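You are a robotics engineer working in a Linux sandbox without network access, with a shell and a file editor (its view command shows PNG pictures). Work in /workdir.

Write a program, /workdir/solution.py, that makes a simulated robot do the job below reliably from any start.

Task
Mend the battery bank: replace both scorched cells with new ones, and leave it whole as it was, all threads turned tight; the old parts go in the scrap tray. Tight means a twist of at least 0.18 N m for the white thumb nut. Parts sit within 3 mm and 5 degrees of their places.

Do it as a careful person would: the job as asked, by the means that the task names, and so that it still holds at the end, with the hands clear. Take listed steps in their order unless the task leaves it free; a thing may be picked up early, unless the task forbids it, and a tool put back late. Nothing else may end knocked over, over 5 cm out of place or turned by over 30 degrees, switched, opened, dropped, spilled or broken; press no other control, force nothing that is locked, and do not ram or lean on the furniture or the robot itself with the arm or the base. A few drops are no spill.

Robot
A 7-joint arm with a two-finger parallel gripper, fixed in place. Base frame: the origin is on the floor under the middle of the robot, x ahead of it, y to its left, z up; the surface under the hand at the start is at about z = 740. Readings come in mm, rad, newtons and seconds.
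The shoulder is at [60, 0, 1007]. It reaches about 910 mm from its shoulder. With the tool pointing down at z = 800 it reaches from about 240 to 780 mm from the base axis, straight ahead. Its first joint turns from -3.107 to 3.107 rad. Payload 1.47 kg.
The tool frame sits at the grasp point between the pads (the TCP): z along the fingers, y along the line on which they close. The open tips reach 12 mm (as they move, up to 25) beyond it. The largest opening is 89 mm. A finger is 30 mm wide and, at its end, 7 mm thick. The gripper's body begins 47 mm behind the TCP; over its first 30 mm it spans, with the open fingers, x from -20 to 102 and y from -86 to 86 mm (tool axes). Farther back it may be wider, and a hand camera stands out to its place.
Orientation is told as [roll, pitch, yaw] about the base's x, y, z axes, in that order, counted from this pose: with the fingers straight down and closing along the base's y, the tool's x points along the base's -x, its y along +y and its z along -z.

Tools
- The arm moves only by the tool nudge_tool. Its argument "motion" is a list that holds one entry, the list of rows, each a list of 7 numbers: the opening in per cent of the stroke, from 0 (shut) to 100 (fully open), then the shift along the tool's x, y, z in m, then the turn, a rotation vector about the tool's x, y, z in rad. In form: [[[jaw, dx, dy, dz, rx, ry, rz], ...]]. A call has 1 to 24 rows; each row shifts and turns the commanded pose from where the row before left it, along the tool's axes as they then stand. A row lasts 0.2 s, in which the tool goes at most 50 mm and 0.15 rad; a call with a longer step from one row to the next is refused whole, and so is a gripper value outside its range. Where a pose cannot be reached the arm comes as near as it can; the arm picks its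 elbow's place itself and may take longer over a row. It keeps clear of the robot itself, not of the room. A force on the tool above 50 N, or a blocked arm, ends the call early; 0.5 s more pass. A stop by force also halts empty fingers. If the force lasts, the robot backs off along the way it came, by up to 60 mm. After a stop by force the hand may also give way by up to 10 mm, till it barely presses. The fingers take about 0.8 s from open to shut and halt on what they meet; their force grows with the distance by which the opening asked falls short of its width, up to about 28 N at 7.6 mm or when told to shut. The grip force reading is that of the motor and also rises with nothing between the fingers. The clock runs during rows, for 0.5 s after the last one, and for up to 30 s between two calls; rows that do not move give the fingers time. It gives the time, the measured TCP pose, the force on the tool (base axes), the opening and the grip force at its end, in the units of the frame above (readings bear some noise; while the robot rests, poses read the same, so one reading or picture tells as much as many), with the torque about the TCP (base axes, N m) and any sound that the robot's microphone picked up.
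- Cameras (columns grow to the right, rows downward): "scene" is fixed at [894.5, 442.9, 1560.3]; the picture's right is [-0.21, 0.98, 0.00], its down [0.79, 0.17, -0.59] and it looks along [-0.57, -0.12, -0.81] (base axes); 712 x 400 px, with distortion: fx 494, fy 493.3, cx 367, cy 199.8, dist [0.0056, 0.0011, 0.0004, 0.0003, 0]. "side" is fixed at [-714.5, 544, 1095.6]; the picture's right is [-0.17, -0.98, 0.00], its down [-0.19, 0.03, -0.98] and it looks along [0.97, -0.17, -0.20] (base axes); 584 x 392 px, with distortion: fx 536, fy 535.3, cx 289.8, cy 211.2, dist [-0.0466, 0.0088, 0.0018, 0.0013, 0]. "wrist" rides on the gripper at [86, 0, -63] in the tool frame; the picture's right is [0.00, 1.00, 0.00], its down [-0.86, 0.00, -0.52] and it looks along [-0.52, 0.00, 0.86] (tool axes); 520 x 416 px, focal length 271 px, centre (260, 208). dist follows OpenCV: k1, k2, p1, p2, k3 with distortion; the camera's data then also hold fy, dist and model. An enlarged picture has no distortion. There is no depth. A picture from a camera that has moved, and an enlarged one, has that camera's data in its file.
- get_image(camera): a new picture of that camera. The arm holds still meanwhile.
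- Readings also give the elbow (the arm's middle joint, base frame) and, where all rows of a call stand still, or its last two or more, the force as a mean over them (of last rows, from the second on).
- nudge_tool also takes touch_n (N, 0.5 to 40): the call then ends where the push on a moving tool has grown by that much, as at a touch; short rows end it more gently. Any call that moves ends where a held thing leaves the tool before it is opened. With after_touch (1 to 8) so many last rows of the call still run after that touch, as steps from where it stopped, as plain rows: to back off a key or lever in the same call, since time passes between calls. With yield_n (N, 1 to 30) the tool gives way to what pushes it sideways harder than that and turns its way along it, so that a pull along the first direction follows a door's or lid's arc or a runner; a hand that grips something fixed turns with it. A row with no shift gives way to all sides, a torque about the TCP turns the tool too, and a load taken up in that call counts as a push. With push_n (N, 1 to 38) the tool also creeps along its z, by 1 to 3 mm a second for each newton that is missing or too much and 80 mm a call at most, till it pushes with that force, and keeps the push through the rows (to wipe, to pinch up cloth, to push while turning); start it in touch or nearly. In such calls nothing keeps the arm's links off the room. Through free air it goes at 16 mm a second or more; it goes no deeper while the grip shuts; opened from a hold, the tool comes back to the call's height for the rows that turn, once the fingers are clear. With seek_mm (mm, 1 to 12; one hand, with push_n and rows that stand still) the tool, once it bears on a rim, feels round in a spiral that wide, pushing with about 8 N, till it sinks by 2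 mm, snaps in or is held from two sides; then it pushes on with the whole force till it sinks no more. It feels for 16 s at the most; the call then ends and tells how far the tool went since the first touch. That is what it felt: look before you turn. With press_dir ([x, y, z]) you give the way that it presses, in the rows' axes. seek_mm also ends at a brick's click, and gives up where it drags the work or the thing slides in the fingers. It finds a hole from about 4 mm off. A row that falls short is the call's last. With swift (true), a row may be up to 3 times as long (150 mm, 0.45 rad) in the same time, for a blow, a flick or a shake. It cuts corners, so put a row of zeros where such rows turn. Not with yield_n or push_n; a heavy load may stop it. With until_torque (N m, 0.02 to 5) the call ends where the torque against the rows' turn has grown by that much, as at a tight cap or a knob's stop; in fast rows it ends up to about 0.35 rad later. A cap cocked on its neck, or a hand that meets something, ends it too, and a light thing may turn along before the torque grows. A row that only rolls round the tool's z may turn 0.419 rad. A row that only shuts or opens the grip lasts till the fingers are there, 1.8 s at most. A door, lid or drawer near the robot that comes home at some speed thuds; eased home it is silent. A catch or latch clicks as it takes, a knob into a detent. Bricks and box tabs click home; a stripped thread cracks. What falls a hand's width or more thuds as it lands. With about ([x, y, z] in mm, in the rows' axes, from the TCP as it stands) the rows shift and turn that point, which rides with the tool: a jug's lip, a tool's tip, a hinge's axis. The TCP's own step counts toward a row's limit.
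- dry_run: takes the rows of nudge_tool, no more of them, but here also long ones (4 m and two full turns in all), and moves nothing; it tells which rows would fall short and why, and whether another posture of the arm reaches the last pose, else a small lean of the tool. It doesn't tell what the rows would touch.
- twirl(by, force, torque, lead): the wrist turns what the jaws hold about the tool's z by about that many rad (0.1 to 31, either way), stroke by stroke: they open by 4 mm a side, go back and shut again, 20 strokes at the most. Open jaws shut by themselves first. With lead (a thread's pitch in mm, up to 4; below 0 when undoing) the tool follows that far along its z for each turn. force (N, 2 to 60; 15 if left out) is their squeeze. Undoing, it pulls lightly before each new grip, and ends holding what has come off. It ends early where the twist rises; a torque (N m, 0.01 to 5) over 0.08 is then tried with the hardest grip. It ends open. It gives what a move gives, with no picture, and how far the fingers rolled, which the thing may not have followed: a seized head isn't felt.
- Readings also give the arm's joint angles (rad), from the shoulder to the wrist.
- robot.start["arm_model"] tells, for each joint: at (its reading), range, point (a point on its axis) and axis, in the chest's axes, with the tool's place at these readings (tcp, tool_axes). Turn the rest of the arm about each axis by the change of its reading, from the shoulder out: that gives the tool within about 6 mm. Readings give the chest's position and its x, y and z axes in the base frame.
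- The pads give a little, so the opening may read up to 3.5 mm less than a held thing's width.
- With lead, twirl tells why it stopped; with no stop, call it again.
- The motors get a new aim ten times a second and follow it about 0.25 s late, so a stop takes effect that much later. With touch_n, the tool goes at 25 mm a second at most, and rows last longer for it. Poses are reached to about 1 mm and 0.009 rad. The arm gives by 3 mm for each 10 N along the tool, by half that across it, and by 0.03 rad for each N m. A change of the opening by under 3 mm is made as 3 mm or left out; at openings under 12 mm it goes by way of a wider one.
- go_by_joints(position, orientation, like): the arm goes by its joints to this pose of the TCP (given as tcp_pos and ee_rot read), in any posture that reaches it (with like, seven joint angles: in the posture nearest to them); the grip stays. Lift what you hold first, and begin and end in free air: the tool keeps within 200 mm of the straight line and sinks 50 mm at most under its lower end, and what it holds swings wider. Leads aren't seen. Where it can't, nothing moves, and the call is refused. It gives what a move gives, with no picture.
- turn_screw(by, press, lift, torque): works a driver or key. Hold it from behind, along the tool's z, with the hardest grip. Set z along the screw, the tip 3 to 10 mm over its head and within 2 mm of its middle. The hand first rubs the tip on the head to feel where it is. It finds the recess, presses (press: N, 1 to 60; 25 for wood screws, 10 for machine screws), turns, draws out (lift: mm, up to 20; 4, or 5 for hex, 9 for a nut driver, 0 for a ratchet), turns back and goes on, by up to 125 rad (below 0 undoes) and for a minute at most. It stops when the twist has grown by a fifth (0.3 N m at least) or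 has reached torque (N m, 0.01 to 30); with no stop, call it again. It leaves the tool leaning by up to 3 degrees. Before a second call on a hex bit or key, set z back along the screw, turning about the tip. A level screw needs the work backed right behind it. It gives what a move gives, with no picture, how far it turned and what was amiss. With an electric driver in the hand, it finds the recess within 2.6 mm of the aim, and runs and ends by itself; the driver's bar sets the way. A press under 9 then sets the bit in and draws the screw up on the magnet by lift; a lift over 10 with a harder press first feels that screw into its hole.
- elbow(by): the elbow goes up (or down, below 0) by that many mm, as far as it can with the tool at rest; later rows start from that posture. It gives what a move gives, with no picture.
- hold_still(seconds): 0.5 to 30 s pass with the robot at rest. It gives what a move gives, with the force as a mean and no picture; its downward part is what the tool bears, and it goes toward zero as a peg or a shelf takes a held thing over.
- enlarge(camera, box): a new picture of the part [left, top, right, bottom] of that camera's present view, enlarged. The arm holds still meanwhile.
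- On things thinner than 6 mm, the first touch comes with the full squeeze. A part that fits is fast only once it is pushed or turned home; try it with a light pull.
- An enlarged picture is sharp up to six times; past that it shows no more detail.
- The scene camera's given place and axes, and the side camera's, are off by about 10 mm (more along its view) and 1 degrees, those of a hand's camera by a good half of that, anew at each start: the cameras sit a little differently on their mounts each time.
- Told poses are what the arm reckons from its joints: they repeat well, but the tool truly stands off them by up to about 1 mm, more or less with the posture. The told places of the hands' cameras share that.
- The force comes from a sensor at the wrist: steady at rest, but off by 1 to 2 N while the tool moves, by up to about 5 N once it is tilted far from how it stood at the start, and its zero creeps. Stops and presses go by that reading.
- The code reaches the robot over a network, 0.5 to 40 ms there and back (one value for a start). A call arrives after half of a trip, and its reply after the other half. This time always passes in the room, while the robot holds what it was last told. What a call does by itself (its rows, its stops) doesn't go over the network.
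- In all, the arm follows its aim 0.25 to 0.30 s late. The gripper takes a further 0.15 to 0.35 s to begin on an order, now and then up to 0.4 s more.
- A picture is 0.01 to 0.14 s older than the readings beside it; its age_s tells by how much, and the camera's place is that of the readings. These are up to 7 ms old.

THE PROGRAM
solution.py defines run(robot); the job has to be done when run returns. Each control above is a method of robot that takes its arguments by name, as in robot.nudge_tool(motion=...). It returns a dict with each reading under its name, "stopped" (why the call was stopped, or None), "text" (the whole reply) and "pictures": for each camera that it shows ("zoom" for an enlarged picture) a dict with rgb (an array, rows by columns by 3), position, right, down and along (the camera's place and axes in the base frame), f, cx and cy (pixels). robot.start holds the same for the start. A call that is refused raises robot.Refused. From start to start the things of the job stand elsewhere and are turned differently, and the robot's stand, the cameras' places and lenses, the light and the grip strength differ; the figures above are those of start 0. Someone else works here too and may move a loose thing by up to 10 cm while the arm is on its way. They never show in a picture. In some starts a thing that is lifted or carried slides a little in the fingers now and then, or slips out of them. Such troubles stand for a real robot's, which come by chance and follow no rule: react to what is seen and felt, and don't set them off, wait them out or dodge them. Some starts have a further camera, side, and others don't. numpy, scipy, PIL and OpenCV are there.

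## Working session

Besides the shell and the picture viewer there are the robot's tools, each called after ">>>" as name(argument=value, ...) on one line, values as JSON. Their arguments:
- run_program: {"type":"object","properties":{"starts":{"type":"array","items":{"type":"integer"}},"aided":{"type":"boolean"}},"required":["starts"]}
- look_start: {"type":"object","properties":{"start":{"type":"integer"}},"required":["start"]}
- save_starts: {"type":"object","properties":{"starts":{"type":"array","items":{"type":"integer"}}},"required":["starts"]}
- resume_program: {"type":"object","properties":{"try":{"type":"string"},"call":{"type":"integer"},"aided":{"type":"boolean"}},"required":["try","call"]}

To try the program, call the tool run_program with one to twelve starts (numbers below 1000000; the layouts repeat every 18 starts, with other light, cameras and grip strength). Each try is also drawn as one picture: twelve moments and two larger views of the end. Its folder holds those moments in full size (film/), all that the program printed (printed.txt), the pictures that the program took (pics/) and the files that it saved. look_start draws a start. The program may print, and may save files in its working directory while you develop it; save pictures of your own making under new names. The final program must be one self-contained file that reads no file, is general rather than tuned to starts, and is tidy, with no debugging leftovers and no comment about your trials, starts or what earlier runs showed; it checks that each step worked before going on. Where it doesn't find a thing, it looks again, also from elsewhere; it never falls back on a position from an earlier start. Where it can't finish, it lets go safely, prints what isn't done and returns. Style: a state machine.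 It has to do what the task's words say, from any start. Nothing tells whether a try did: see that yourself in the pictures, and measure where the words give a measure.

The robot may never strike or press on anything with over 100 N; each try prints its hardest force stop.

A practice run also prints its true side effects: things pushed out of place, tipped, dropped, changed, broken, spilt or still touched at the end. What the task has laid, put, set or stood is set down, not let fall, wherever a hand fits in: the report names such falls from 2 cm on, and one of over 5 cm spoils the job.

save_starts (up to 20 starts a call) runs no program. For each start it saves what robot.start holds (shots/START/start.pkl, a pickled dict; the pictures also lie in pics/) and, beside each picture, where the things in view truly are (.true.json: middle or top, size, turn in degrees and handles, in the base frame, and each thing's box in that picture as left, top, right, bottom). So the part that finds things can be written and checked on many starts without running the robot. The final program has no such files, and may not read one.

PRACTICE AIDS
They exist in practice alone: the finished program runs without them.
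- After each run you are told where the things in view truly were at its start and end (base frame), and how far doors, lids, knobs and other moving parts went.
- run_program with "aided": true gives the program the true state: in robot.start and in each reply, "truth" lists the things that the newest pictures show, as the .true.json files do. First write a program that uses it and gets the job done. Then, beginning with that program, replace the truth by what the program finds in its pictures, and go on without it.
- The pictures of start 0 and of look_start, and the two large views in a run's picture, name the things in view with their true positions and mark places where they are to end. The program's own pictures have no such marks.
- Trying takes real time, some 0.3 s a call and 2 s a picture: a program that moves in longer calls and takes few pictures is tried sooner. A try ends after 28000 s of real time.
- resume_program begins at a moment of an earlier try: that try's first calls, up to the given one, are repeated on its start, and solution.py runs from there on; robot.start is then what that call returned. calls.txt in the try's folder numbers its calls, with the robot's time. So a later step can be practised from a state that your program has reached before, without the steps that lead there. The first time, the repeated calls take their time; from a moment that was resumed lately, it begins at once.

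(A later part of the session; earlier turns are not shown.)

```bash
cd /workdir/dev; sed -n 1,560p p3_job.py
```

```text
# ------------------------------------------------------------------------------------- bench

TABLE_GUESS = 740.0
GOOD_FIT, SURE_FIT = 0.45, 0.55
SLIDE_ROOM, FINGER_ROOM, SEAT_PLAY = 20.0, 14.0, 1.6
TIP_CLEARANCE, GRIP_DEPTH = 2.5, 40.0
HALF_LEAN = np.pi / 4
ANY_LEAN = (0, 0.15, -0.15, 0.3, -0.3, 0.55, -0.55, HALF_LEAN, -HALF_LEAN)
ANY_YAW = np.radians([-90, -60, -120, -30, -150, 0, -180, 30, -210])
WRIST_HOUSING = [Part(84, 47, -290, -182, x=38)]
TABLE_TOP = [Part(2000, 2000, -50, 0)]

Grip = namedtuple('Grip', 'pose span')


class Thing:
    """A thing of the job. Its pose is kept relative to what carries it; None means unknown.

    `width` is its measure across, and `span` the opening of the fingers in the chosen grip.
    """

    def __init__(self, name, shape, width=0.0):
        self.name, self.shape, self.width = name, shape, width
        self.span = width
        self.carrier = self.local = self.last_pose = None
        self.hull = np.vstack([part.corners for part in shape])
        self.handle = LID[1].corners if shape is LID else self.hull
        self.is_big = shape[0].half.max() > 50
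        self.tight, self.refuted = False, []

    @property
    def pose(self):
        return self.local if self.carrier is None else self.carrier.pose @ self.local

    @property
    def corners(self):
        return place(self.pose, self.hull)

    def round_about(self, pose, margin, height):
        """Points at this height that ring the thing, at this pose, with a margin."""
        middle = place(pose, self.shape[0].middle)
        spokes = (place(pose, self.shape[0].corners) - middle) * (1, 1, 0)
        return np.array([[*middle[:2], height] + spoke + margin * unit(spoke) for spoke in spokes])

    def put(self, pose, carrier=None):
        self.carrier, self.last_pose = carrier, pose
        self.local = pose if carrier is None else inverse(carrier.pose) @ pose

    def at_rest(self, pose, floor):
        """The pose, righted to the nearest quarter turn and brought down on a level floor."""
        axis, middle = pose[:3, 2], self.shape[0].middle
        righted = UP * np.sign(axis[2]) if abs(axis[2]) > 0.7 else unit(axis * (1, 1, 0))
        pose = frame(place(pose, middle), turn(swing(axis, righted)) @ pose[:3, :3]) @ frame(-middle)
        return shifted(pose, UP * (floor - place(pose, self.hull)[:, 2].min()))

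    def double(self, pose):
        """A stand-in at another pose, to plan with."""
        other = Thing(self.name, self.shape, self.width)
        other.put(pose)
        return other

    def lose(self):
        if self.local is not None:
            self.last_pose = self.pose
        self.carrier = self.local = None

    def refute(self):
        """Note that the thing has turned out not to be at its noted place."""
        self.refuted.append(self.pose)
        self.lose()

    def times_lost_at(self, pose):
        return sum(apart(pose, old) < 8 and pose[:3, 2] @ old[:3, 2] > 0.8 for old in self.refuted)


class Bench:
    """What is known of the things on the bench, and the looking that keeps it up to date."""

    def __init__(self, robot):
        self.robot, self.arm, self.camera = robot, Arm(robot), Camera()
        self.first_view = View(robot.start['pictures']['wrist'], self.camera,
                               [(finger_shape(self.arm.gap), self.arm.pose)])
        self.first_pose = self.arm.pose
        self.table = TABLE_GUESS
        self.bank, self.tray = Thing('battery bank', BANK), Thing('scrap tray', TRAY)
        self.holder, self.lid = Thing('cell holder', HOLDER), Thing('lid', LID, 14)
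        self.nuts = [Thing('thumb nut', NUT, 25.5) for _ in STUDS]
        self.spares = [Thing('new cell', NEW_CELL, 18) for _ in range(2)]
        self.scorched = [Thing('scorched cell', OLD_CELL, 18) for _ in range(2)]
        self.sound = [Thing('sound cell', NEW_CELL, 18) for _ in SLOTS[2:]]
        self.parts = [self.lid, *self.nuts, *self.spares, *self.scorched, *self.sound]
        self.overviews, self.walls = [], []

    @property
    def held(self):
        return next((thing for thing in self.parts if thing.carrier is self.arm), None)

    @property
    def yaw(self):
        return heading(self.bank.pose[:3, 0])

    def at(self, x, y, z):
        """A point given in the bank's frame."""
        return place(self.bank.pose, [x, y, z])

    def in_bank_frame(self, pose):
        return (inverse(self.bank.pose) @ pose)[:3, 3]

    def placed(self, *left_out):
        return [(thing.shape, thing.pose) for thing in (self.bank, self.tray, self.holder, *self.parts)
                if thing.local is not None and thing not in left_out]

    def seats(self, thing):
        """The poses that this kind of part can have in the bank."""
        if thing is self.lid:
            spots = [(0, LID_SEAT)]
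        elif thing in self.nuts:
            spots = [(x, NUT_SEAT) for x in STUDS]
        else:
            spots = [(x, SOCKET_FLOOR) for x in SLOTS]
        return [self.bank.pose @ frame((x, 0, z)) for x, z in spots]

    def free_seats(self, thing):
        kin = [other for other in self.parts if other is not thing and other.carrier is self.bank
               and other.width == thing.width]
        return [seat for seat in self.seats(thing) if all(apart(seat, o.pose) > 8 for o in kin)]

    def is_seated(self, thing, pose):
        play = 3 + THREAD_LENGTH * (thing in self.nuts)
        return tilt(pose) < 0.12 and any(apart(seat, pose) < 3.5 and -3 < pose[2, 3] - seat[2, 3] < play
                                         for seat in self.free_seats(thing))

    def is_in_tray(self, thing, pose):
        if self.tray.local is None:
            return False
        middle = place(inverse(self.tray.pose) @ pose, thing.shape[0].middle)
        return (np.abs(middle - TRAY[0].middle) < TRAY[0].half + (-6, -6, 12)).all()

    def settle(self, thing, pose):
        """Note where a thing lies, and whether that is in the bank, in the tray or loose."""
        if thing not in self.parts:
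            thing.put(pose)
        elif self.is_seated(thing, pose):
            thing.put(pose, self.bank)
        elif self.is_in_tray(thing, pose):
            thing.put(thing.at_rest(pose, self.table + TRAY_FLOOR), self.tray)
        else:
            thing.put(pose)

    # Room to move

    def set_walls(self, foot, half_width, end):
        """Note the leaflet that leans behind the bank and the wall at the bench's end.

        `foot` is the middle of the leaflet's lower edge; it and `end` are in the bank's frame.
        """
        self.walls = [([Part(half_width, 50, 0, 310, y=50)], self.bank.pose @ foot @ frame(axes=turn([-0.44, 0, 0]))),
                      ([Part(50, 900, 0, 900, x=end + 50)], self.bank.pose)]

    def obstacles(self, *left_out):
        return Boxes([*self.placed(self.held, *left_out), (TABLE_TOP, self.bank.pose)])

    def room(self, poses, obstacles, gap=None, load=()):
        """The least clearance of the hand, and of a load given in its frame, over these poses."""
        hand = Boxes([(hand_shape(self.arm.gap if gap is None else gap), np.eye(4)), *load])
        housing = Boxes([(WRIST_HOUSING, np.eye(4))])
        return min(hand.distance(obstacles, poses),
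                   housing.distance(obstacles, [self.arm.wrist_frame(pose) for pose in poses]))

    def leg(self, start, end, floor):
        """Waypoints from one pose to another: up, over as low as the room allows, and down."""
        arm, held, obstacles, walls = self.arm, self.held, self.obstacles(), Boxes(self.walls)
        most_stretch = max(WRIST_REACH, arm.stretch(start) + 1)
        wall_room = min(10, self.room([start], walls) - 1, max(self.room([end], walls) - 1, -1))
        for height in np.arange(max(min(start[2, 3], end[2, 3]), floor), self.table + 400, 6.0):
            a, b = (shifted(pose, UP * max(height - pose[2, 3], 0)) for pose in (start, end))
            poses = [a, *arm.line(a, b, 12.0)]
            if max(map(arm.stretch, poses)) > most_stretch:
                return None
            if held is None:
                clear = self.room(poses, obstacles) > 10
            else:
                lowered = [shifted(pose, -UP * SLIDE_ROOM) @ held.local for pose in poses]
                clear = (self.room(poses, obstacles, load=[(held.shape, held.local)]) > 6
                         and Boxes([(held.shape, np.eye(4))]).distance(obstacles, lowered) > 4)
            if clear and self.room(poses, walls) > wall_room:
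                return a, b
        return None

    def route(self, goal):
        """Waypoints to the goal: straight over, or by the bank's front if that keeps a load lower."""
        start, floor = self.arm.aim, self.table + 110
        if self.held is not None:
            floor = self.table + 50 + start[2, 3] - self.held.corners[:, 2].min()
        fronts = [frame(self.at(self.in_bank_frame(pose)[0], -72, floor - self.table), pose[:3, :3])
                  for pose in (start, goal)]
        best, least = None, np.inf
        for vias in ([], fronts[:1], fronts[1:], fronts):
            way = [start, *vias, goal]
            legs = [self.leg(a, b, floor) for a, b in zip(way, way[1:])]
            if all(legs):
                cost = sum(apart(a, b) * (a[2, 3] + b[2, 3] - 2 * floor + 40) + 1500 for a, b in legs)
                if cost < least:
                    best, least = [pose for leg in legs for pose in leg] + [goal], cost
                if self.held is None:
                    break
        if best is None:
            raise Trouble('there is no free way for the hand')
        return best

    def travel(self, goal, within=2.0):
        """Take the hand to the goal, clear of everything, and see that its load stays in it."""
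        waypoints = self.route(goal)
        for pose in waypoints:
            if self.arm.miss(pose) > 2 or pose is waypoints[-1]:
                self.arm.move(pose, 35.0 if self.held is None else 22.0, within if pose is goal else 3.0)
                self.check_grip()
        if self.held is None and goal[2, 3] > self.table + 300:
            self.arm.right_elbow()

    def check_grip(self):
        if self.held is not None and self.arm.gap < self.held.span - 5:
            raise Trouble(f'the {self.held.name} slipped out of the fingers')

    def within_reach(self, pose):
        """The pose, moved toward or from the robot until it is in reach and well off the walls."""
        inward, walls = unit((self.arm.shoulder - pose[:3, 3]) * (1, 1, 0)), Boxes(self.walls)
        return next((p for p in (shifted(pose, inward * d) for d in sorted(range(-200, 300, 10), key=abs))
                     if self.arm.reaches(p) and self.room([p], walls, STROKE_WIDTH) > 25), pose)

    # Looking

    def look(self, points=None):
        """A picture from the wrist, enlarged round the points if any are given."""
        fingers = [(finger_shape(self.arm.gap), self.arm.pose)]
        if points is not None:
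            size = self.first_view.size
            pixels = self.first_view.pixels(place(self.first_pose @ inverse(self.arm.pose), points))
            low, high = np.clip(pixels.min(0), 0, size), np.clip(pixels.max(0), 0, size)
            half = size / 2 * np.clip(((high - low) / size).max(), 0.17, 1)
            middle = np.clip((low + high) / 2, half, size - half)
            if half[0] < 0.45 * size[0]:
                box = [int(round(edge)) for edge in (*(middle - half), *(middle + half))]
                reply = self.robot.enlarge(camera='wrist', box=box)
                return View(reply['pictures']['zoom'], self.camera, fingers)
        return View(self.robot.get_image(camera='wrist')['pictures']['wrist'], self.camera, fingers)

    def look_at(self, thing, margin, poses=None):
        corners = np.vstack([place(pose, thing.hull) for pose in poses or [thing.pose]])
        return self.look((corners[:, None] + margin * np.vstack([np.eye(3), -np.eye(3)])).reshape(-1, 3))

    def overhead(self, point, yaw):
        """The tool pose at which the wrist camera looks straight down on a point from high up."""
        axes = tool_pose((0, 0, 0), yaw - np.pi / 2, 0.54)
        eye = (axes @ inverse(self.first_pose) @ self.first_view.told)[:3, 3]
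        return self.within_reach(shifted(axes, np.array([*point[:2], self.table + 410]) - eye))

    def bank_shape(self):
        """The bank with the marks of what is mounted on it."""
        if self.lid.carrier is self.bank:
            return [*BANK, Part(111, 18, LID_SEAT, NUT_SEAT, ORANGE, corner=6, solid=False)]
        cells = [t for t in self.parts if t.carrier is self.bank and t not in self.nuts]
        top = SOCKET_FLOOR + CELL_CAP
        return [*BANK, *(rod(8.5, top, top, WHITE, x=min(SLOTS, key=lambda x: abs(x - cell.local[0, 3])))
                         for cell in cells)]

    def fit(self, thing, views, guess, spread, **options):
        """Match a thing to pictures, with all else that is known as possibly hiding it."""
        shape = self.bank_shape() if thing is self.bank else thing.shape
        riders = [part for part in self.parts if part.carrier is thing]
        others = self.placed(thing, *riders) + [(part.shape, guess @ part.local) for part in riders]
        return match(views, shape, guess, spread, others, **options)

    def fit_at_rest(self, thing, views, guess, leeway, least_seen=0.65):
        """Match a thing that may be shifted by about `leeway` along what bears it."""
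        turning = leeway * (0.007 if thing.is_big else 0.03 * (abs(guess[2, 2]) < 0.95))
        return self.fit(thing, views, guess, [leeway, leeway, 0, 0, 0, turning], least_seen=least_seen)

    def fit_freely(self, thing, views, guess):
        """Match a part that may lean on something."""
        turning = [0.3, 0.04, 0.02] if thing.is_big else [0.2, 0.2, 0]
        return self.fit(thing, views, guess, [3, 3, 3, *turning], pivot=guess @ frame(thing.shape[0].middle),
                        least_seen=0.55)

    def share_seen(self, thing, view, pose):
        outline = Outline(view, thing.shape, pose, self.placed(thing))
        return outline.weights.sum() / outline.length

    def is_still_there(self, thing, leeway=4.0, least_fit=GOOD_FIT):
        """Look closely at a thing and put its noted place right. A part that is gone is lost.

        A part that has been lost and then found again at this very place is just hard to see.
        """
        view = self.look_at(thing, 2.5 * leeway)
        pose, quality = self.fit_at_rest(thing, [view], thing.pose, leeway, 0.3)
        if thing in self.spares:
            quality += end_mark(view, thing.shape, pose)
        if quality > GOOD_FIT:
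            thing.put(pose, thing.carrier)
        elif thing.times_lost_at(thing.pose) == 1:
            return True
        elif quality <= least_fit and thing in self.parts:
            thing.refute()
        return quality > GOOD_FIT

    def refine(self, thing, leeway=4.0):
        if not self.is_still_there(thing, leeway):
< truncated lines 310-313 >
...""
        thing, tool = self.held, self.arm.pose
        view = self.look_at(thing, 18)
        pivot = level(place(tool, [0, 0, 15]), heading(tool[:3, 1]) - np.pi / 2)
        pose, quality = self.fit(thing, [view], thing.pose, [0.4, 0.2, 0.3, 0.002, 0.004, 0.003], pivot=pivot)
        slid = self.fit(thing, [view], thing.pose, [0.3, 0.2, 9, 0.002, 0.008, 0.003], pivot=pivot)
        if slid[1] > max(quality + 0.1, 0.3):
            pose, quality = slid
        if quality < 0.35:
            tipped = self.fit(thing, [view], thing.pose, [4, 0.2, 14, 0.002, 0.3, 0.003], pivot=pivot)
            pose = tipped[0] if tipped[1] > quality + 0.25 else pose
        thing.put(pose, self.arm)

    def is_bare(self, points):
        """At which of these points an overview shows bare table."""
        return np.any([view.is_wood(points) for view in self.overviews], axis=0)

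    def litter(self):
        """Points in the tray at which the first overview shows something that is not accounted for."""
        view = self.overviews[0]
        points = place(self.tray.pose, [(x, y, TRAY_FLOOR + 9) for x in range(-56, 57, 4) for y in range(-44, 45, 4)])
        pixels, known = view.pixels(points), Boxes([*self.placed(self.tray), *view.fingers], grown=2.0)
        return points[view.shows(pixels) & (view.sample(RED, pixels) < 0.1) & ~known.hide(points, view.pose[:3, 3])]

    def guesses(self, thing, view):
        """Poses at which a patch of the picture might be the thing."""
        maps, table = view.maps, self.table
        if thing is self.bank:
            mask = cv2.morphologyEx((np.maximum(maps[GREY], maps[ORANGE]) > 0.5).astype(np.uint8),
                                    cv2.MORPH_OPEN, np.ones((15, 15)))
            return [self.facing_robot(shifted(blob, -UP * 35)) for blob in view.blobs(mask, table + 35, 12e3, 45e3)]
        if thing is self.tray:
            return [shifted(blob, -UP * 20) @ level((0, 0, 0), yaw)
                    for blob in view.blobs(maps[RED] > 0.5, table + 20, 7e3, 35e3) for yaw in (0, np.pi / 2)]
        if thing is self.holder:
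            holes = [blob[:3, 3] for blob in view.blobs(maps[DARK] > 1.2, table + 20, 150, 800)]
            return [level((a + b) / 2 - UP * 20, heading(b - a)) for a, b in combinations(holes, 2)
                    if 30 < np.linalg.norm(b - a) < 46]
        if thing is self.lid:
            return [blob @ frame((x, 0, -8)) for floor in (0, SOCKET_FLOOR, LID_SEAT, STUD_TIP)
                    for blob in view.blobs(maps[ORANGE] > 0.5, table + floor + 8, 3e3, 16e3)
                    for x in range(-60, 61, 15)]
        if thing in self.nuts:
            masks = [(maps[PALE] > 0.7) & (maps[GREY] > 0.5), maps[BRASS] > 0.5]
            areas, yaws = (70, 1300), np.arange(8) * np.pi / 4
        else:
            masks = [maps[BLUE] > 0.5 if thing.shape is NEW_CELL else (maps[DARK] > 1.2) & (maps[RED] < 0.7)]
            areas, yaws = (150, 3500), (0, np.pi)
        unknown = ~view.cover(self.placed(thing))
        masks += [mask & unknown for mask in masks]
        blobs = list({blob.tobytes(): blob for mask in masks for blob in view.blobs(mask, table + 10, *areas)}.values())
        postures = [turn(UP * yaw) @ turn([0, tip, 0])
                    for yaw, tip in [(0, 0), (0, np.pi), *((yaw, np.pi / 2) for yaw in yaws)]]
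        return [guess for blob in blobs for posture in postures
                for guess in self.along_sight(thing, view, blob @ frame(axes=posture) @ frame(-thing.shape[0].middle))]

    def along_sight(self, thing, view, pose):
        """The poses that look like this one in a view, one for each height that may bear the thing."""
        middle = place(pose, thing.shape[0].middle)
        rise = middle[2] - place(pose, thing.hull)[:, 2].min()
        return [shifted(pose, view.points(view.pixels(middle), self.table + floor + rise) - middle)
                for floor in (0, TRAY_FLOOR, 12, 20, SOCKET_FLOOR, NUT_SEAT)]

    def facing_robot(self, pose):
        """A level pose, turned round if need be so that its y points away from the robot."""
        away = pose[:3, 1] @ (pose[:3, 3] - self.arm.shoulder) > 0
        return pose if away else pose @ level((0, 0, 0), np.pi)

    def is_possible(self, thing, pose, play):
        """Whether a thing can be within `play` of this pose: on the bench, borne, and inside no other."""
        x, y, _ = self.in_bank_frame(pose)
        if abs(x) > 500 or not -200 < y < 300:
            return False
        if thing not in self.parts:
            return True
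        middle = frame(place(pose, thing.shape[0].middle))
        if any(apart(seat, middle) < 3.5 and abs(middle[2, 3] - seat[2, 3] - thing.shape[0].middle[2]) < 14
               for seat in self.free_seats(thing)):
            return True
        solids = [*self.placed(thing), (TABLE_TOP, self.bank.pose), *self.walls]
        gap = Boxes([(thing.shape, pose)]).distance(Boxes(solids))
        sole = Boxes([(thing.shape, shifted(pose, -UP * play))], grown=-3.0)
        return gap > -play - 2 and sole.distance(self.obstacles(thing)) < 3

    def rank(self, thing, views, fits, play):
        """The possible ones of some fits, the best first, each as its score and its pose."""
        scored = [(quality + np.mean([end_mark(view, thing.shape, pose) for view in views] or [0])
                   - 0.1 * thing.times_lost_at(pose), pose)
                  for pose, quality in fits if quality > 0.22 and self.is_possible(thing, pose, play)]
        return sorted(scored, key=lambda pair: -pair[0])

    def examine(self, thing, guesses):
        """Judge some guesses at one spot in close pictures. Returns the thing's pose there, or None.

        A part is seen from three sides, which tells how high it lies and whether it leans.
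        """
        views = [self.look_at(thing, 22, guesses)]
        ranked = self.rank(thing, views, [self.fit_at_rest(thing, views, guess, 3) for guess in guesses], 8)
        if thing in self.parts and ranked and ranked[0][0] > 0.35:
            guesses = [pose for score, pose in ranked[:8] if score > ranked[0][0] - 0.3]
            station, middle = self.arm.aim, place(guesses[0], thing.shape[0].middle)
            for side in (-100, 100):
                self.travel(self.overhead(middle + side * self.bank.pose[:3, 0], self.yaw))
                views.append(self.look_at(thing, 22, guesses))
            self.travel(station)
            leaning = [self.fit_freely(thing, views, guess) for guess in guesses]
            fits = [*(self.fit_at_rest(thing, views, guess, 2, 0.55) for guess in guesses),
                    *((pose, quality - 0.08) for pose, quality in leaning)]
            best = max(quality for _, quality in fits)
            ranked = self.rank(thing, views, [fit for fit in fits if fit[1] > best - 0.2], 3)
        return ranked[0][1] if ranked and ranked[0][0] > SURE_FIT else None

    def find(self, thing):
        """Look for a thing in the newest overview and examine whatever looks a little like it."""
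        overview = self.overviews[-1]
        guesses = self.guesses(thing, overview) + ([] if thing.last_pose is None else [thing.last_pose])
        if thing in self.parts:
            guesses += [shifted(seat, UP * THREAD_LENGTH / 2 * (thing in self.nuts)) for seat in self.free_seats(thing)]
        fits = [self.fit_at_rest(thing, [overview], guess, 7) for guess in guesses if self.is_possible(thing, guess, 12)]
        likely = [pose for _, pose in self.rank(thing, [], fits, 8)]
        for _ in range(6):
            if not likely:
                break
            pixels = overview.pixels(np.array([place(pose, thing.shape[0].middle) for pose in likely]))
            radius = max(thing.shape[0].half.max(), 15) * overview.scale(likely[0][:3, 3])
            near = np.linalg.norm(pixels - pixels[0], axis=1) < radius
            pose = self.examine(thing, [pose for pose, yes in zip(likely, near) if yes])
            if pose is not None:
                self.settle(thing, pose)
                return True
            likely = [pose for pose, yes in zip(likely, near) if not yes]
        return False

    def account_for(self, thing):
        """Check a thing's place in the newest overview, or else search it. Returns whether it is seen."""
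        if thing.local is not None and self.share_seen(thing, self.overviews[-1], thing.pose) > 0.6:
            if self.is_still_there(thing, least_fit=0.3):
                return True
        if thing in self.parts and (thing.local is not None or len(self.overviews) < 2):
            return False
        return self.find(thing)

    def measure_walls(self):
        """Find the leaflet's lower edge and the bench's end, where the overviews stop showing wood."""
        x, y = np.meshgrid(np.arange(-400, 640, 8.0), np.arange(-100, 330, 2.0))
        grid = place(self.bank.pose, np.stack([x, y, 0 * x], -1))
        covered = np.any([view.shows(view.pixels(grid)) for view in self.overviews], axis=0) & ~self.is_bare(grid)
        end = x[0][(x[0] > 300) & (covered[:100].mean(0) > 0.6)].min(initial=x.max()) - 8
        runs = np.lib.stride_tricks.sliding_window_view(covered & (y > 60) & (x < end), 20, axis=0).all(-1)
        rows, columns = np.nonzero(runs[1:] & ~runs[:-1])
        edge = np.array(sorted(zip(x[0, columns], y[rows + 1, 0])))
        lines = [level([*point, 0], angle) for point in edge for angle in np.arange(-0.7, 0.7, 0.02)]
        on_lines = [edge[np.abs((edge - line[:2, 3]) @ line[:2, 1]) < 4] for line in lines]
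        line, points = max(zip(lines, on_lines), key=lambda pair: len(pair[1]), default=(None, []))
        if len(points) < 15:
            self.set_walls(frame((0, 280, 0)), 900, end)
        else:
            self.set_walls(frame([*(points[0] + points[-1]) / 2, 0], line[:3, :3]),
                           np.linalg.norm(points[-1] - points[0]) / 2 + 25, end)

    def survey(self):
        """Look over the bench until the bank, the tray and every loose part are accounted for.

        The holder or a scorched cell may stay unseen; that does not keep the bank from being mended.
        What lies jumbled in the tray is taken for such a cell.
        """
        unseen = [self.bank, self.tray, self.holder, *(part for part in self.parts if part.carrier is not self.bank)]
        self.overviews = []
        for x, y in ((-110, 10), (170, 10), (30, 120), (30, -90), (-280, -40), (300, 120), (300, -90)):
            self.travel(self.overhead(self.at(x, y, 0), self.yaw))
            if self.arm.jaw < 100:
                self.arm.open(STROKE_WIDTH)
            self.overviews.append(self.look())
            if len(self.overviews) == 2:
                self.measure_walls()
            unseen = [thing for thing in unseen if not self.account_for(thing)]
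            if not unseen and len(self.overviews) > 1:
                return
        missing = [thing.name for thing in unseen
                   if thing not in (self.holder, *self.scorched) and (thing.local is None or thing not in self.parts)]
        if missing:
            raise Trouble('not found: ' + ', '.join(missing))
        for cell in self.scorched:
            litter = self.litter()
            if cell.local is None and len(litter) > 12:
                along = np.linalg.svd(litter - litter.mean(0))[2][0]
                cell.put(frame(litter.mean(0), turn(swing(UP, along))) @ frame(-cell.shape[0].middle), self.tray)


class Handling(Bench):
    """Picking things up and setting them down."""

    def grip_on(self, thing, span, yaw, lean, offset):
        """A grip as deep as the thing allows, and so far off its middle."""
        handle = place(thing.pose, thing.handle)
        low, high = handle.min(0), handle.max(0)
        middle = (low + high)[:2] / 2 + offset * np.array([np.cos(yaw), np.sin(yaw)])
        tips = max(high[2] - GRIP_DEPTH, low[2] + TIP_CLEARANCE)
        rise, sine = (high[2] - tips) / 2, abs(np.sin(lean))
        aside = (15 - rise * sine) * abs(lean) / HALF_LEAN
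        contact = [-np.sign(lean) * aside, 0, fingertip(span) - (rise - sine * (15 - aside)) / np.cos(lean)]
        return Grip(tool_pose([*middle, tips + rise], yaw, lean) @ frame(-np.array(contact)), span)

    def grips(self, thing, leans):
        """The grips that can take the thing, the handiest first.

        Over a lying thing, a lean above 0 brings the hand toward the thing's top end. Long
        things are taken across; only if the lean is free to choose also by their two ends.
        """
        pose, width = thing.pose, thing.width
        if thing is self.lid:
            yaw, length = self.yaw + wrap(2 * (heading(pose[:3, 0]) - self.yaw)) / 2, np.ptp(thing.handle[:, 0])
            across = [self.grip_on(thing, width, yaw + flip, 0, 0) for flip in (0, np.pi) if abs(pose[2, 1]) < 0.12]
        elif abs(pose[2, 2]) > 0.96:
            yaws = self.yaw - np.radians([0, 15, -15, 30, -30, *range(45, 226, 15)])
            return [self.grip_on(thing, width, yaw, lean, offset)
                    for offset in ((0, 8, -8) if leans is ANY_LEAN else (0,)) for lean in leans for yaw in yaws]
        else:
            yaw, length = heading(pose[:3, 2]), np.ptp(thing.handle[:, 2])
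            across = [self.grip_on(thing, width, yaw + flip, lean * side, share * length * side)
                      for share in (0, 0.17, -0.17, 0.34, -0.34) for lean in leans if share >= 0 or lean < HALF_LEAN
                      for flip, side in ((0, 1), (np.pi, -1))]
        return across + [self.grip_on(thing, length, yaw + flip, lean, offset)
                         for offset in (0, 6, -6, 10, -10, 13, -13) for lean in leans
                         for flip in (np.pi / 2, -np.pi / 2) if leans is ANY_LEAN]

    def hover_pose(self, thing, grip):
        """The grip pose drawn back until the fingertips are well above the thing, all of it in view."""
        back = (thing.corners[:, 2].max() + 56 - grip[2, 3]) / -grip[2, 2]
        return grip @ frame((35 * thing.is_big * abs(grip[:3, 0] @ thing.pose[:3, 0]), 0, -max(back, 45)))

    def choose_grip(self, thing, leans):
        """The first grip with room to spare, else the roomiest that fits at all, else None.

        The arm must be able to lift a loose thing over the bank with it.
        """
        obstacles, walls = self.obstacles(thing), Boxes(self.walls)
        best, most = None, -1.5 if leans is ANY_LEAN else 0.8
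        for grip in self.grips(thing, leans):
            hover = self.hover_pose(thing, grip.pose)
            lifted = shifted(grip.pose, UP * 125 * (thing.carrier is not self.bank))
            if all(map(self.arm.reaches, (grip.pose, hover, lifted))):
                poses, gap = self.arm.line(hover, grip.pose, 15.0), grip.span + FINGER_ROOM
                room = min(self.room(poses, obstacles, gap), self.room(poses, walls, gap) - 2)
                if room > most + 0.5:
                    best, most = grip, room
                if most > 2:
                    break
```

```bash
cd /workdir/dev; sed -n 561,1102p p3_job.py
```

```text
        return best

    def approach(self, thing, leans=(0,)):
        """Hover over the thing with open fingers and look at it. Returns the tool pose to grip it."""
        for _ in range(3):
            grip = self.choose_grip(thing, leans)
            if grip is None:
                raise Trouble(f'the hand cannot get at the {thing.name}')
            known, thing.span = thing.pose, grip.span
            self.arm.open(thing.span + FINGER_ROOM)
            self.travel(self.hover_pose(thing, grip.pose))
            self.refine(self.bank if thing.carrier is self.bank else thing)
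            if apart(known, thing.pose) < 5:
                return thing.pose @ inverse(known) @ grip.pose
        raise Trouble(f'the {thing.name} does not keep its place')

    def lower_onto(self, thing, grip):
        self.arm.move(shifted(grip, grip[:3, 2] * ((self.arm.aim[:3, 3] - grip[:3, 3]) @ grip[:3, 2])), within=0.9)
        if self.arm.feel(grip[:3, 3] - self.arm.aim[:3, 3], 4.0) and self.arm.miss(grip) > 3:
            raise Trouble(f'the fingers met something on the way to the {thing.name}')

    def close_on(self, thing):
        self.arm.close()
        if abs(self.arm.gap - thing.span) > 3.5:
            thing.refute()
            raise Trouble(f'the fingers missed the {thing.name}')

    def take_up(self, thing):
        """Note that the thing rides in the fingers now, which have centred it."""
        thing.put(thing.pose, self.arm)
        thing.local[1, 3] -= place(thing.local, thing.shape[0].middle)[1]

    def pick(self, thing, leans=(0,), lift=25.0):
        self.lower_onto(thing, self.approach(thing, leans))
        self.close_on(thing)
        self.take_up(thing)
        if self.arm.feel(UP * lift, 6.0):
            self.check_grip()
            raise Trouble(f'the {thing.name} sticks')
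        self.check_grip()

    def let_go(self):
        """Open the fingers and draw them back over the thing that they held."""
        thing, grip = self.held, self.arm.aim
        self.settle(thing, thing.pose)
        self.arm.open(thing.span + FINGER_ROOM)
        self.arm.move(self.hover_pose(thing, grip), 15.0)

    def carry_pose(self, thing, middle, yaw, lean):
        """The tool pose that holds the middle of a thing in the fingers at a point."""
        return tool_pose(middle, yaw, lean) @ frame(-place(thing.local, thing.shape[0].middle))

    def lean_for(self, thing, tipped):
        """The tool's lean at which the axis of a thing in the fingers is tipped so far."""
        axis = thing.local[:3, 2]
        if abs(axis[1]) > 0.7:
            return 0.0
        return min((wrap(np.arctan2(axis[0], -axis[2]) + side * tipped) for side in (1, -1)), key=abs)

    def resting_pose(self, thing, spot, yaw, lean):
        """The tool pose at which a thing in the fingers just rests on a level spot."""
        pose = self.carry_pose(thing, spot, yaw, lean)
        corners = place(pose @ thing.local, thing.hull)
        tips = place(pose, np.vstack([part.corners for part in finger_shape(thing.span)]))
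        return shifted(pose, UP * (spot[2] - min(corners[:, 2].min(), tips[:, 2].min() - 1.5)))

    def places(self, thing, spots, postures, room, kept_free=()):
        """The tool poses, for spots and pairs of yaw and lean, at which a thing can be set down."""
        obstacles, walls = Boxes([*self.placed(self.held), *kept_free]), Boxes(self.walls)
        gap, load = thing.span + FINGER_ROOM, [(thing.shape, thing.local)]
        for spot in spots:
            for yaw, lean in postures:
                pose = self.resting_pose(thing, spot, self.yaw + yaw, lean)
                poses = [shifted(pose, UP * 8), shifted(pose, UP * 70),
                         self.hover_pose(thing.double(pose @ thing.local), pose)]
                if (all(map(self.arm.reaches, [pose, *poses])) and self.room(poses, obstacles, gap, load) > room
                        and self.room(poses, walls, gap) > 8):
                    yield pose

    def parking_pose(self, thing, near, tipped=0.0, yaws=(0,), kept_free=(), suits=lambda pose: True):
        """The tool pose that sets a thing on bare table before the bank, near a point of its frame."""
        spots = sorted(((x, y) for x in range(-300, 361, 15) for y in range(-165, -64, 10)),
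                       key=lambda spot: np.hypot(spot[0] - near[0], 2 * (spot[1] - near[1])))
        postures = [(yaw, self.lean_for(thing, tipped)) for yaw in yaws]
        for room in (14, 7):
            for pose in self.places(thing, (self.at(x, y, 0) for x, y in spots), postures, room, kept_free):
                ring = thing.round_about(pose @ thing.local, 1.6 * room, self.table)
                if self.is_bare(np.linspace(ring.mean(0), ring, 8)).all() and suits(pose @ thing.local):
                    return pose
        raise Trouble(f'there is no room to set the {thing.name} down')

    def set_down(self, pose, floor):
        """Lower the load until it touches a level floor, at about this tool pose, and let go."""
        thing = self.held
        self.travel(shifted(pose, UP * (SLIDE_ROOM + 8)))
        touched = self.arm.feel(-UP * (SLIDE_ROOM + 14))
        self.check_grip()
        if not touched:
            raise Trouble(f'nothing bears the {thing.name} where it was to be set down')
        thing.put(thing.at_rest(thing.pose, floor), self.arm)
        self.let_go()

    def park(self, near=None, **options):
        """Set the load down before the bank, by default at about the x where it is."""
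        near = near or (self.in_bank_frame(self.held.pose)[0], -105)
        self.set_down(self.parking_pose(self.held, near, **options), self.table)

    def make_handy(self, thing):
        """Shift or stand up a part until it is upright where the hand can take it from above.

        A lying part is taken with the hand leant one way and set down with it leant the other.
        """
        for _ in range(6):
            tipped = np.pi / 2 * round(tilt(thing.pose) / (np.pi / 2))
            handy = self.choose_grip(thing, (HALF_LEAN,) if tipped else (0,)) is not None
            if handy and not tipped:
                return
            self.pick(thing, (HALF_LEAN,) if handy else ANY_LEAN)
            self.refine_held()
            tipped -= np.pi / 2 * handy
            self.park(tipped=tipped, yaws=ANY_YAW, suits=lambda pose: self.choose_grip(
                thing.double(pose), (HALF_LEAN,) if tipped else (0,)) is not None)
        raise Trouble(f'the {thing.name} could not be stood up')

    def insert(self, seat_index, entry, rest):
        """Bring the load over its seat and lower it in. Returns False if it hangs askew."""
        thing = self.held
        for attempt in range(4):
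            lookout = self.bank.pose[:3, :3] @ (0, -80 * thing.is_big, entry + SLIDE_ROOM + 10)
            self.travel(shifted(self.seated_pose(seat_index), lookout))
            self.refine(self.bank)
            self.refine_held()
            goal = self.seated_pose(seat_index)
            if tilt(goal @ frame(axes=FINGERS_DOWN)) > 0.12:
                return False
            self.arm.move(shifted(goal, UP * (entry + 12)), 10.0, within=0.6)
            self.arm.feel(-UP * (entry + 15))
            height = self.height_over(seat_index)
            if rest + SEAT_PLAY < height < entry - 4:
                self.arm.feel(-UP * (height + 2), 8.0, step=2.0)
                height = self.height_over(seat_index)
            if height > rest + SEAT_PLAY:
                self.arm.seek(3 + attempt)
                height = self.height_over(seat_index)
            if height <= rest + SEAT_PLAY:
                return True
            self.arm.feel(UP * (entry + 8), 8.0)
        raise Trouble(f'the {thing.name} does not go into its place')

    def seated_pose(self, seat_index):
        thing = self.held
        middle = place(self.seats(thing)[seat_index], thing.shape[0].middle)
        return self.carry_pose(thing, middle, self.yaw, self.lean_for(thing, 0.0))

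    def height_over(self, seat_index):
        self.check_grip()
        self.refine_held()
        return self.held.pose[2, 3] - self.seats(self.held)[seat_index][2, 3]


# --------------------------------------------------------------------------------------- job

STROKE = 3.8
LEAD = PITCH * STROKE / (2 * np.pi)
LEAST_TWIST, FULL_TWIST = 0.22, 0.3
LID_PARK = (0, -125)
MOST_TROUBLES = 24


class Job(Handling):
    """The state machine. Each state does one step and returns the state that comes next."""

    def __init__(self, robot):
        super().__init__(robot)
        self.stations, self.interrupted = [], None

    def run(self):
        state, troubles = self.plan_search, 0
        while state is not None:
            try:
                state = state()
            except (Trouble, self.robot.Refused) as trouble:
                troubles += 1
                print(f'{state.__name__}: {trouble}')
                if troubles > MOST_TROUBLES:
                    return self.give_up()
                if state != self.recover:
                    self.interrupted = state
                state = self.recover
        print('The battery bank is mended.')

    # Getting to know the bench

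    def lid_in(self, view):
        """The pose and fit quality of the closed bank, as told by its lid in one picture."""
        fits = [match([view], BOLTED_LID, shifted(blob, -UP * 8), [12, 12, 10, 0, 0, 0.05])
                for blob in view.blobs(view.maps[ORANGE] > 0.5, self.table + NUT_SEAT, 3e3, 30e3)]
        pose, quality = max(fits, key=lambda fit: fit[1], default=(np.eye(4), 0.0))
        return self.facing_robot(shifted(pose, UP * (self.table - pose[2, 3]))), quality

    def plan_search(self):
        """List where to look for the bank: where the first pictures show it, then all about."""
        arm, scene = self.arm, View(self.robot.start['pictures']['scene'], Camera())
        hints = sorted(map(self.lid_in, (scene, self.first_view)), key=lambda hint: -hint[1])
        self.stations = [pose for pose, quality in hints if quality > GOOD_FIT and apart(pose, frame(arm.shoulder)) < 900]
        self.stations += [level(arm.shoulder, arm.bearing(self.first_pose) + side - np.pi / 2) @ frame((0, reach, 0))
                          for reach in (560, 680) for side in (0, -0.45, 0.45)]
        return self.locate

    def locate(self):
        """Look down from the next station. What may be the bank is looked at again from right above."""
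        if not self.stations:
            raise Trouble('the battery bank was not found')
        station = self.stations.pop(0)
        for _ in range(3):
            lookout = self.overhead(station[:3, 3], heading(station[:3, 0]))
            if not self.arm.reaches(lookout):
                break
            self.arm.move(lookout)
            self.arm.right_elbow()
            view = self.look()
            view.learn_colours()
            pose, quality = self.lid_in(view)
            if quality > SURE_FIT and apart(pose, station) < 60:
                self.bank.put(pose)
                self.set_walls(frame((0, 100, 0)), 900, 400)
                for kind in ([self.lid], self.nuts, self.scorched + self.sound):
                    for thing, seat in zip(kind, self.seats(kind[0])):
                        thing.put(seat, self.bank)
                return self.calibrate
            if quality < GOOD_FIT:
                break
            station = pose
        return self.locate

    def calibrate(self):
        """Work out how the wrist camera sits on the hand from several views of the two nuts."""
        sightings = []
        for x, y, z, yaw in ((0, -30, 225, -90), (40, -35, 240, -180), (98, 0, 170, -180), (98, 0, 170, -90),
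                             (-98, 0, 170, -90), (-40, -35, 240, 0), (-98, 0, 170, 0)):
            self.travel(self.within_reach(tool_pose(self.at(x, y, z), self.yaw + np.radians(yaw))))
            leeway = 10.0 if len(sightings) < 4 else 4.0
            for index, nut in enumerate(self.nuts):
                if apart(nut.pose, self.arm.pose) < 160:
                    view = self.look_at(nut, 2.5 * leeway)
                    pose, quality = self.fit(nut, [view], nut.pose, [leeway] * 3 + [0, 0, 0])
                    if quality > GOOD_FIT:
                        sightings.append((view, index, view.pixels(place(pose, UP * NUT_HEIGHT))))
            self.solve_mount(sightings, 10.0)
        self.arm.close()
        handle = NUT_SEAT - 8 + LID_HEIGHT + fingertip(0)
        self.travel(tool_pose(self.at(0, 0, handle + 14), self.yaw))
        if not self.arm.feel(-UP * 28, 2.5):
            raise Trouble('the lid was not felt where it was seen')
        self.table = self.arm.pose[2, 3] - handle
        self.arm.move(shifted(self.arm.aim, UP * 25))
        if len(sightings) < 6 or self.solve_mount(sightings, 0.05) > 0.8:
            raise Trouble('the views of the nuts do not agree')
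        return self.look_round

    def solve_mount(self, sightings, height_doubt):
        """Fit the camera's mount and the bank's pose to the sightings. Returns the usual error."""
        def errors(values):
            self.camera.mount = values[:6]
            bank = level(values[6:9], values[9])
            tops = place(bank, [(x, 0, NUT_SEAT + NUT_HEIGHT) for x in STUDS])
            seen = [(view.points(pixel, tops[index, 2]) - tops[index])[:2] for view, index, pixel in sightings]
            return np.concatenate([*seen, values[:3] / 25, values[3:6] / 0.04, (values[6:] - known) / doubt])

        known = np.array([*self.bank.pose[:2, 3], self.table, self.yaw])
        doubt = np.array([200, 200, 4 * height_doubt, 2])
        values = least_squares(errors, [*self.camera.mount, *known], loss='soft_l1', f_scale=0.5,
                               x_scale=[1, 1, 1, 0.01, 0.01, 0.01, 1, 1, 1, 0.01]).x
        self.bank.put(level(values[6:9], values[9]))
        self.table = values[8]
        return np.median(np.abs(errors(values)[:2 * len(sightings)])) if sightings else np.inf

    def look_round(self):
        self.survey()
        return self.undo_nut

    # Taking the bank apart

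    def undo_nut(self):
        nut = next((nut for nut in self.nuts if nut.carrier is self.bank), None)
        if nut is None:
            return self.lift_lid
        self.grip_nut(nut, STROKE / 2)
        for stroke in range(1, 26):
            if self.turn_nut(nut, -STROKE):
                raise Trouble('the hand was stopped while undoing a nut')
            rise = min(stroke * LEAD, THREAD_LENGTH)
            if rise == THREAD_LENGTH:
                self.regrip(nut, -STROKE / 2, rise)
                if self.comes_off():
                    break
            self.regrip(nut, STROKE / 2, rise)
        else:
            raise Trouble('a nut does not come off')
        side = np.sign(self.in_bank_frame(nut.pose)[0])
        nut.put(level(self.arm.pose[:3, 3] - UP * (TIP_CLEARANCE + fingertip(nut.width)), self.yaw), self.arm)
        self.arm.feel(UP * 12, 6.0)
        self.check_grip()
        self.refine_held()
        self.park((150 * side, -85), kept_free=self.room_for_lid())
        return self.undo_nut

    def grip_nut(self, nut, roll):
        """Take hold of a nut that is on its stud, with the last joint at this roll."""
        self.approach(nut)
        self.confirm(nut, THREAD_LENGTH)
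        self.lower_onto(nut, self.nut_grip(nut, roll))
        self.close_on(nut)

    def nut_grip(self, nut, roll, rise=0.0):
        """The tool pose that holds a nut on its stud, the fingertips `rise` above their lowest."""
        height = self.table + NUT_SEAT + rise + TIP_CLEARANCE + fingertip(nut.width)
        return tool_pose([*nut.pose[:2, 3], height], self.arm.bearing(nut.pose) - np.pi - roll)

    def regrip(self, nut, roll, rise=0.0):
        arm, grip = self.arm, self.nut_grip(nut, roll, rise)
        arm.open(nut.width + FINGER_ROOM)
        arm.roll_to(roll)
        if arm.miss(grip) > 1.0:
            arm.move(grip, 4.0, within=1.0)
        self.close_on(nut)

    def turn_nut(self, nut, angle, step=ROW_ROLL, **options):
        """One stroke along the thread. Returns whether it was stopped.

        A nut held off its axis pushes the hand aside as it turns, which tells where the axis is.
        """
        arm = self.arm
        before, unloaded = arm.pose[:3, 3], arm.force
        stopped = arm.roll(angle, LEAD * np.sign(angle), step, **options)
        if not stopped:
            axis = (before + arm.pose[:3, 3]) / 2 + 0.1 * (arm.force - unloaded)
            nut.put(shifted(nut.pose, (axis - nut.pose[:3, 3]) * (0.6, 0.6, 0)), self.bank)
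        return stopped

    def comes_off(self):
        """Pull lightly at the gripped nut; if it is still on its thread, ease it back."""
        arm = self.arm
        start, height, unloaded = arm.aim, arm.pose[2, 3], arm.force[2]
        arm.feel(UP * 7, step=1.5)
        if arm.pose[2, 3] > height + 3.5 and arm.force[2] > unloaded - 2:
            return True
        arm.follow([start])
        return False

    def room_for_lid(self):
        """The lid's shape, placed where it is going to be set down."""
        double = self.lid.double(inverse(self.grips(self.lid, ())[0].pose) @ self.lid.pose)
        return [(LID, self.parking_pose(double, LID_PARK) @ double.local)]

    def lift_lid(self):
        if self.lid.carrier is self.bank:
            self.pick(self.lid, lift=STUD_TIP - LID_SEAT + 8)
            self.park(LID_PARK)
        return self.read_cells

    def read_cells(self):
        """Tell the scorched cells from the sound ones by how blue their sides are."""
        for y, yaw in ((30, -90), (-60, -45), (10, -135)):
            self.travel(self.within_reach(tool_pose(self.at(0, y, 175), self.yaw + np.radians(yaw))))
            view = self.look(np.array([self.at(x, 0, z) for x in (-95, 95) for z in (30, 105)]))
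            blueness = []
            for seat in self.seats(self.spares[0]):
                toward = heading(view.pose[:3, 3] - seat[:3, 3])
                side = seat[:3, 3] + np.array([(9 * np.cos(a), 9 * np.sin(a), z) for z in range(26, 52, 2)
                                               for a in toward + np.linspace(-0.7, 0.7, 7)])
                blueness.append(view.sample(BLUE, view.pixels(side)).mean())
            order = np.argsort(blueness)
            if blueness[order[2]] - blueness[order[1]] > 0.3:
                for cell, slot in zip(self.scorched + self.sound, order):
                    cell.put(self.seats(cell)[slot], self.bank)
                return self.scrap_cell
        raise Trouble('the two scorched cells cannot be told from the rest')

    def scrap_cell(self):
        cell = next((cell for cell in self.scorched if cell.carrier is self.bank or self.is_stray(cell)), None)
        if cell is None:
            return self.fit_cell
        self.pick(cell, (0,) if cell.carrier is self.bank else ANY_LEAN, lift=SOCKET_RIM - SOCKET_FLOOR + 6)
        self.travel(shifted(self.tray_pose(), UP * 50))
        self.refine(self.tray, 6.0)
        self.refine_held()
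        self.set_down(self.tray_pose(), self.table + TRAY_FLOOR)
        self.refine(cell)
        return self.scrap_cell

    def is_stray(self, cell):
        """Whether a cell lies loose at a known place where the hand can get at it."""
        return cell.carrier is None and cell.local is not None and self.choose_grip(cell, ANY_LEAN) is not None

    def tray_pose(self):
        """The tool pose that sets the load in the tray; it leans only where the arm needs it to."""
        cell = self.held
        spots = sorted((place(self.tray.pose, [x, y, TRAY_FLOOR]) for x in range(-36, 37, 12) for y in (-20, 0, 20)),
                       key=lambda spot: np.linalg.norm(spot - self.arm.shoulder))
        lean = self.lean_for(cell, np.pi / 2 * round(tilt(cell.pose) / (np.pi / 2)))
        for postures in ([(yaw, lean) for yaw in np.radians([0, -90, -45, -180])],
                         [(-np.pi / 2, lean) for lean in (0.15, 0.3, 0.55)]):
            for pose in self.places(cell, spots, postures, 5):
                return pose
        raise Trouble('there is no room in the tray')

    # Putting it together again

    def fit_cell(self):
        loose = [cell for cell in self.spares if cell.carrier is not self.bank]
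        if not loose:
            return self.close_lid
        cell = min(loose, key=lambda cell: apart(cell.pose, frame(self.arm.shoulder)))
        self.make_handy(cell)
        self.pick(cell)
        self.mount(SOCKET_RIM - SOCKET_FLOOR)
        return self.fit_cell

    def mount(self, entry, rest=0.0):
        """Put the load into the nearest free seat; if it hangs askew, set it aside instead.

        It begins to mate at `entry` above its seat and comes to rest at `rest` above it.
        """
        thing = self.held
        seat = min(self.free_seats(thing), key=lambda seat: apart(seat, thing.pose))
        index = int(np.argmin([apart(seat, other) for other in self.seats(thing)]))
        if self.insert(index, entry, rest):
            self.let_go()
            self.refine(self.bank, 6.0)
            self.confirm(thing, rest)
        else:
            self.park()

    def confirm(self, thing, rest=0.0):
        """Look whether a part sits in its place in the bank, at most `rest` above its seat."""
        seat = min(self.seats(thing), key=lambda seat: apart(seat, thing.pose))
        guess = shifted(seat, UP * np.clip(thing.pose[2, 3] - seat[2, 3], 0, rest))
        view = self.look_at(thing, 12)
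        pose, quality = self.fit(thing, [view], guess, [0.7, 0.7, 4, 0.01, 0.01, 0.005])
        rise = pose[2, 3] - seat[2, 3]
        if quality + end_mark(view, thing.shape, pose) < SURE_FIT or max(apart(pose, seat), rise - rest) > 3.5:
            thing.lose()
            raise Trouble(f'the {thing.name} does not sit in its place')
        thing.put(shifted(seat, [*(pose - seat)[:2, 3], np.clip(rise, 0, rest)]), self.bank)

    def close_lid(self):
        if self.lid.carrier is not self.bank:
            self.make_handy(self.lid)
            self.pick(self.lid)
            self.mount(STUD_TIP - LID_SEAT)
            return self.close_lid
        return self.fit_nut

    def fit_nut(self):
        arm = self.arm
        nut = next((nut for nut in self.nuts if not nut.tight), None)
        if nut is None:
            return self.finish
        if nut.carrier is not self.bank:
            self.make_handy(nut)
            self.pick(nut)
            self.mount(STUD_TIP - NUT_SEAT, THREAD_LENGTH)
            return self.fit_nut
        self.grip_nut(nut, -STROKE / 2)
        self.run_down(nut)
        self.tighten(nut)
        arm.open(nut.width + FINGER_ROOM)
        arm.move(self.hover_pose(nut, arm.aim), 15.0)
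        self.confirm(nut)
        nut.tight = True
        return self.fit_nut

    def run_down(self, nut):
        """Turn a nut down its stud until it bears on the lid."""
        rise = self.in_bank_frame(nut.pose)[2] - NUT_SEAT
        for stroke in range(1, 26):
            nearly_home = stroke * LEAD > rise - 2 * PITCH
            if self.turn_nut(nut, STROKE, 0.17 if nearly_home else ROW_ROLL, until_torque=0.12):
                return
            self.regrip(nut, -STROKE / 2)
        raise Trouble('a nut does not take to its thread')

    def tighten(self, nut):
        """Twist a nut home from a fresh, relaxed grip, and then a little more for good measure."""
        self.regrip(nut, -1.2)
        if not self.arm.roll(1.4, step=0.06, until_torque=LEAST_TWIST):
            raise Trouble('a nut does not get tight')
        self.regrip(nut, -0.6)
        self.arm.roll(0.6, step=0.04, until_torque=FULL_TWIST)

    def finish(self):
        """Look over the bench once more and leave the hand high above it."""
        self.survey()
        if any(map(self.is_stray, self.scorched)):
            return self.scrap_cell
        if any(cell.carrier is not self.tray for cell in self.scorched):
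            raise Trouble('a scorched cell is out of sight or out of reach')
        return None

    # When something goes wrong

    def free_hand(self):
        """Get the hand empty and out from among the things."""
        arm, thing = self.arm, self.held
        if thing is not None and arm.gap < thing.span - 5:
            thing.lose()
        elif thing is not None:
            arm.feel(UP * 25, 8.0)
            try:
                self.park(tipped=tilt(thing.pose), yaws=ANY_YAW)
            except Trouble:
                arm.feel(-UP * (arm.pose[2, 3] - self.table))
                thing.lose()
        if arm.jaw == 0:
            arm.open(arm.gap + FINGER_ROOM)
        if arm.pose[2, 3] < self.table + 165:
            arm.feel(-arm.aim[:3, 2] * 45, 8.0)

    def recover(self):
        self.free_hand()
        if self.interrupted not in (self.locate, self.calibrate):
            self.survey()
            return self.interrupted
        self.arm.move(shifted(self.arm.aim, UP * max(self.table + 200 - self.arm.aim[2, 3], 0)))
        return self.locate if self.stations and self.interrupted == self.locate else self.plan_search

    def give_up(self):
        try:
            self.free_hand()
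        except (Trouble, self.robot.Refused) as trouble:
            print(f'give_up: {trouble}')
        undone = [f'{text} ({count})' for text, count in (
            ('scorched cells not in the tray', sum(cell.carrier is not self.tray for cell in self.scorched)),
            ('new cells not in the bank', sum(cell.carrier is not self.bank for cell in self.spares)),
            ('lid not on', int(self.lid.carrier is not self.bank)),
            ('nuts not tightened', sum(not nut.tight for nut in self.nuts))) if count]
        print('The job is not finished: ' + (', '.join(undone) or 'the last check failed') + '.')


def run(robot):
    Job(robot).run()
```

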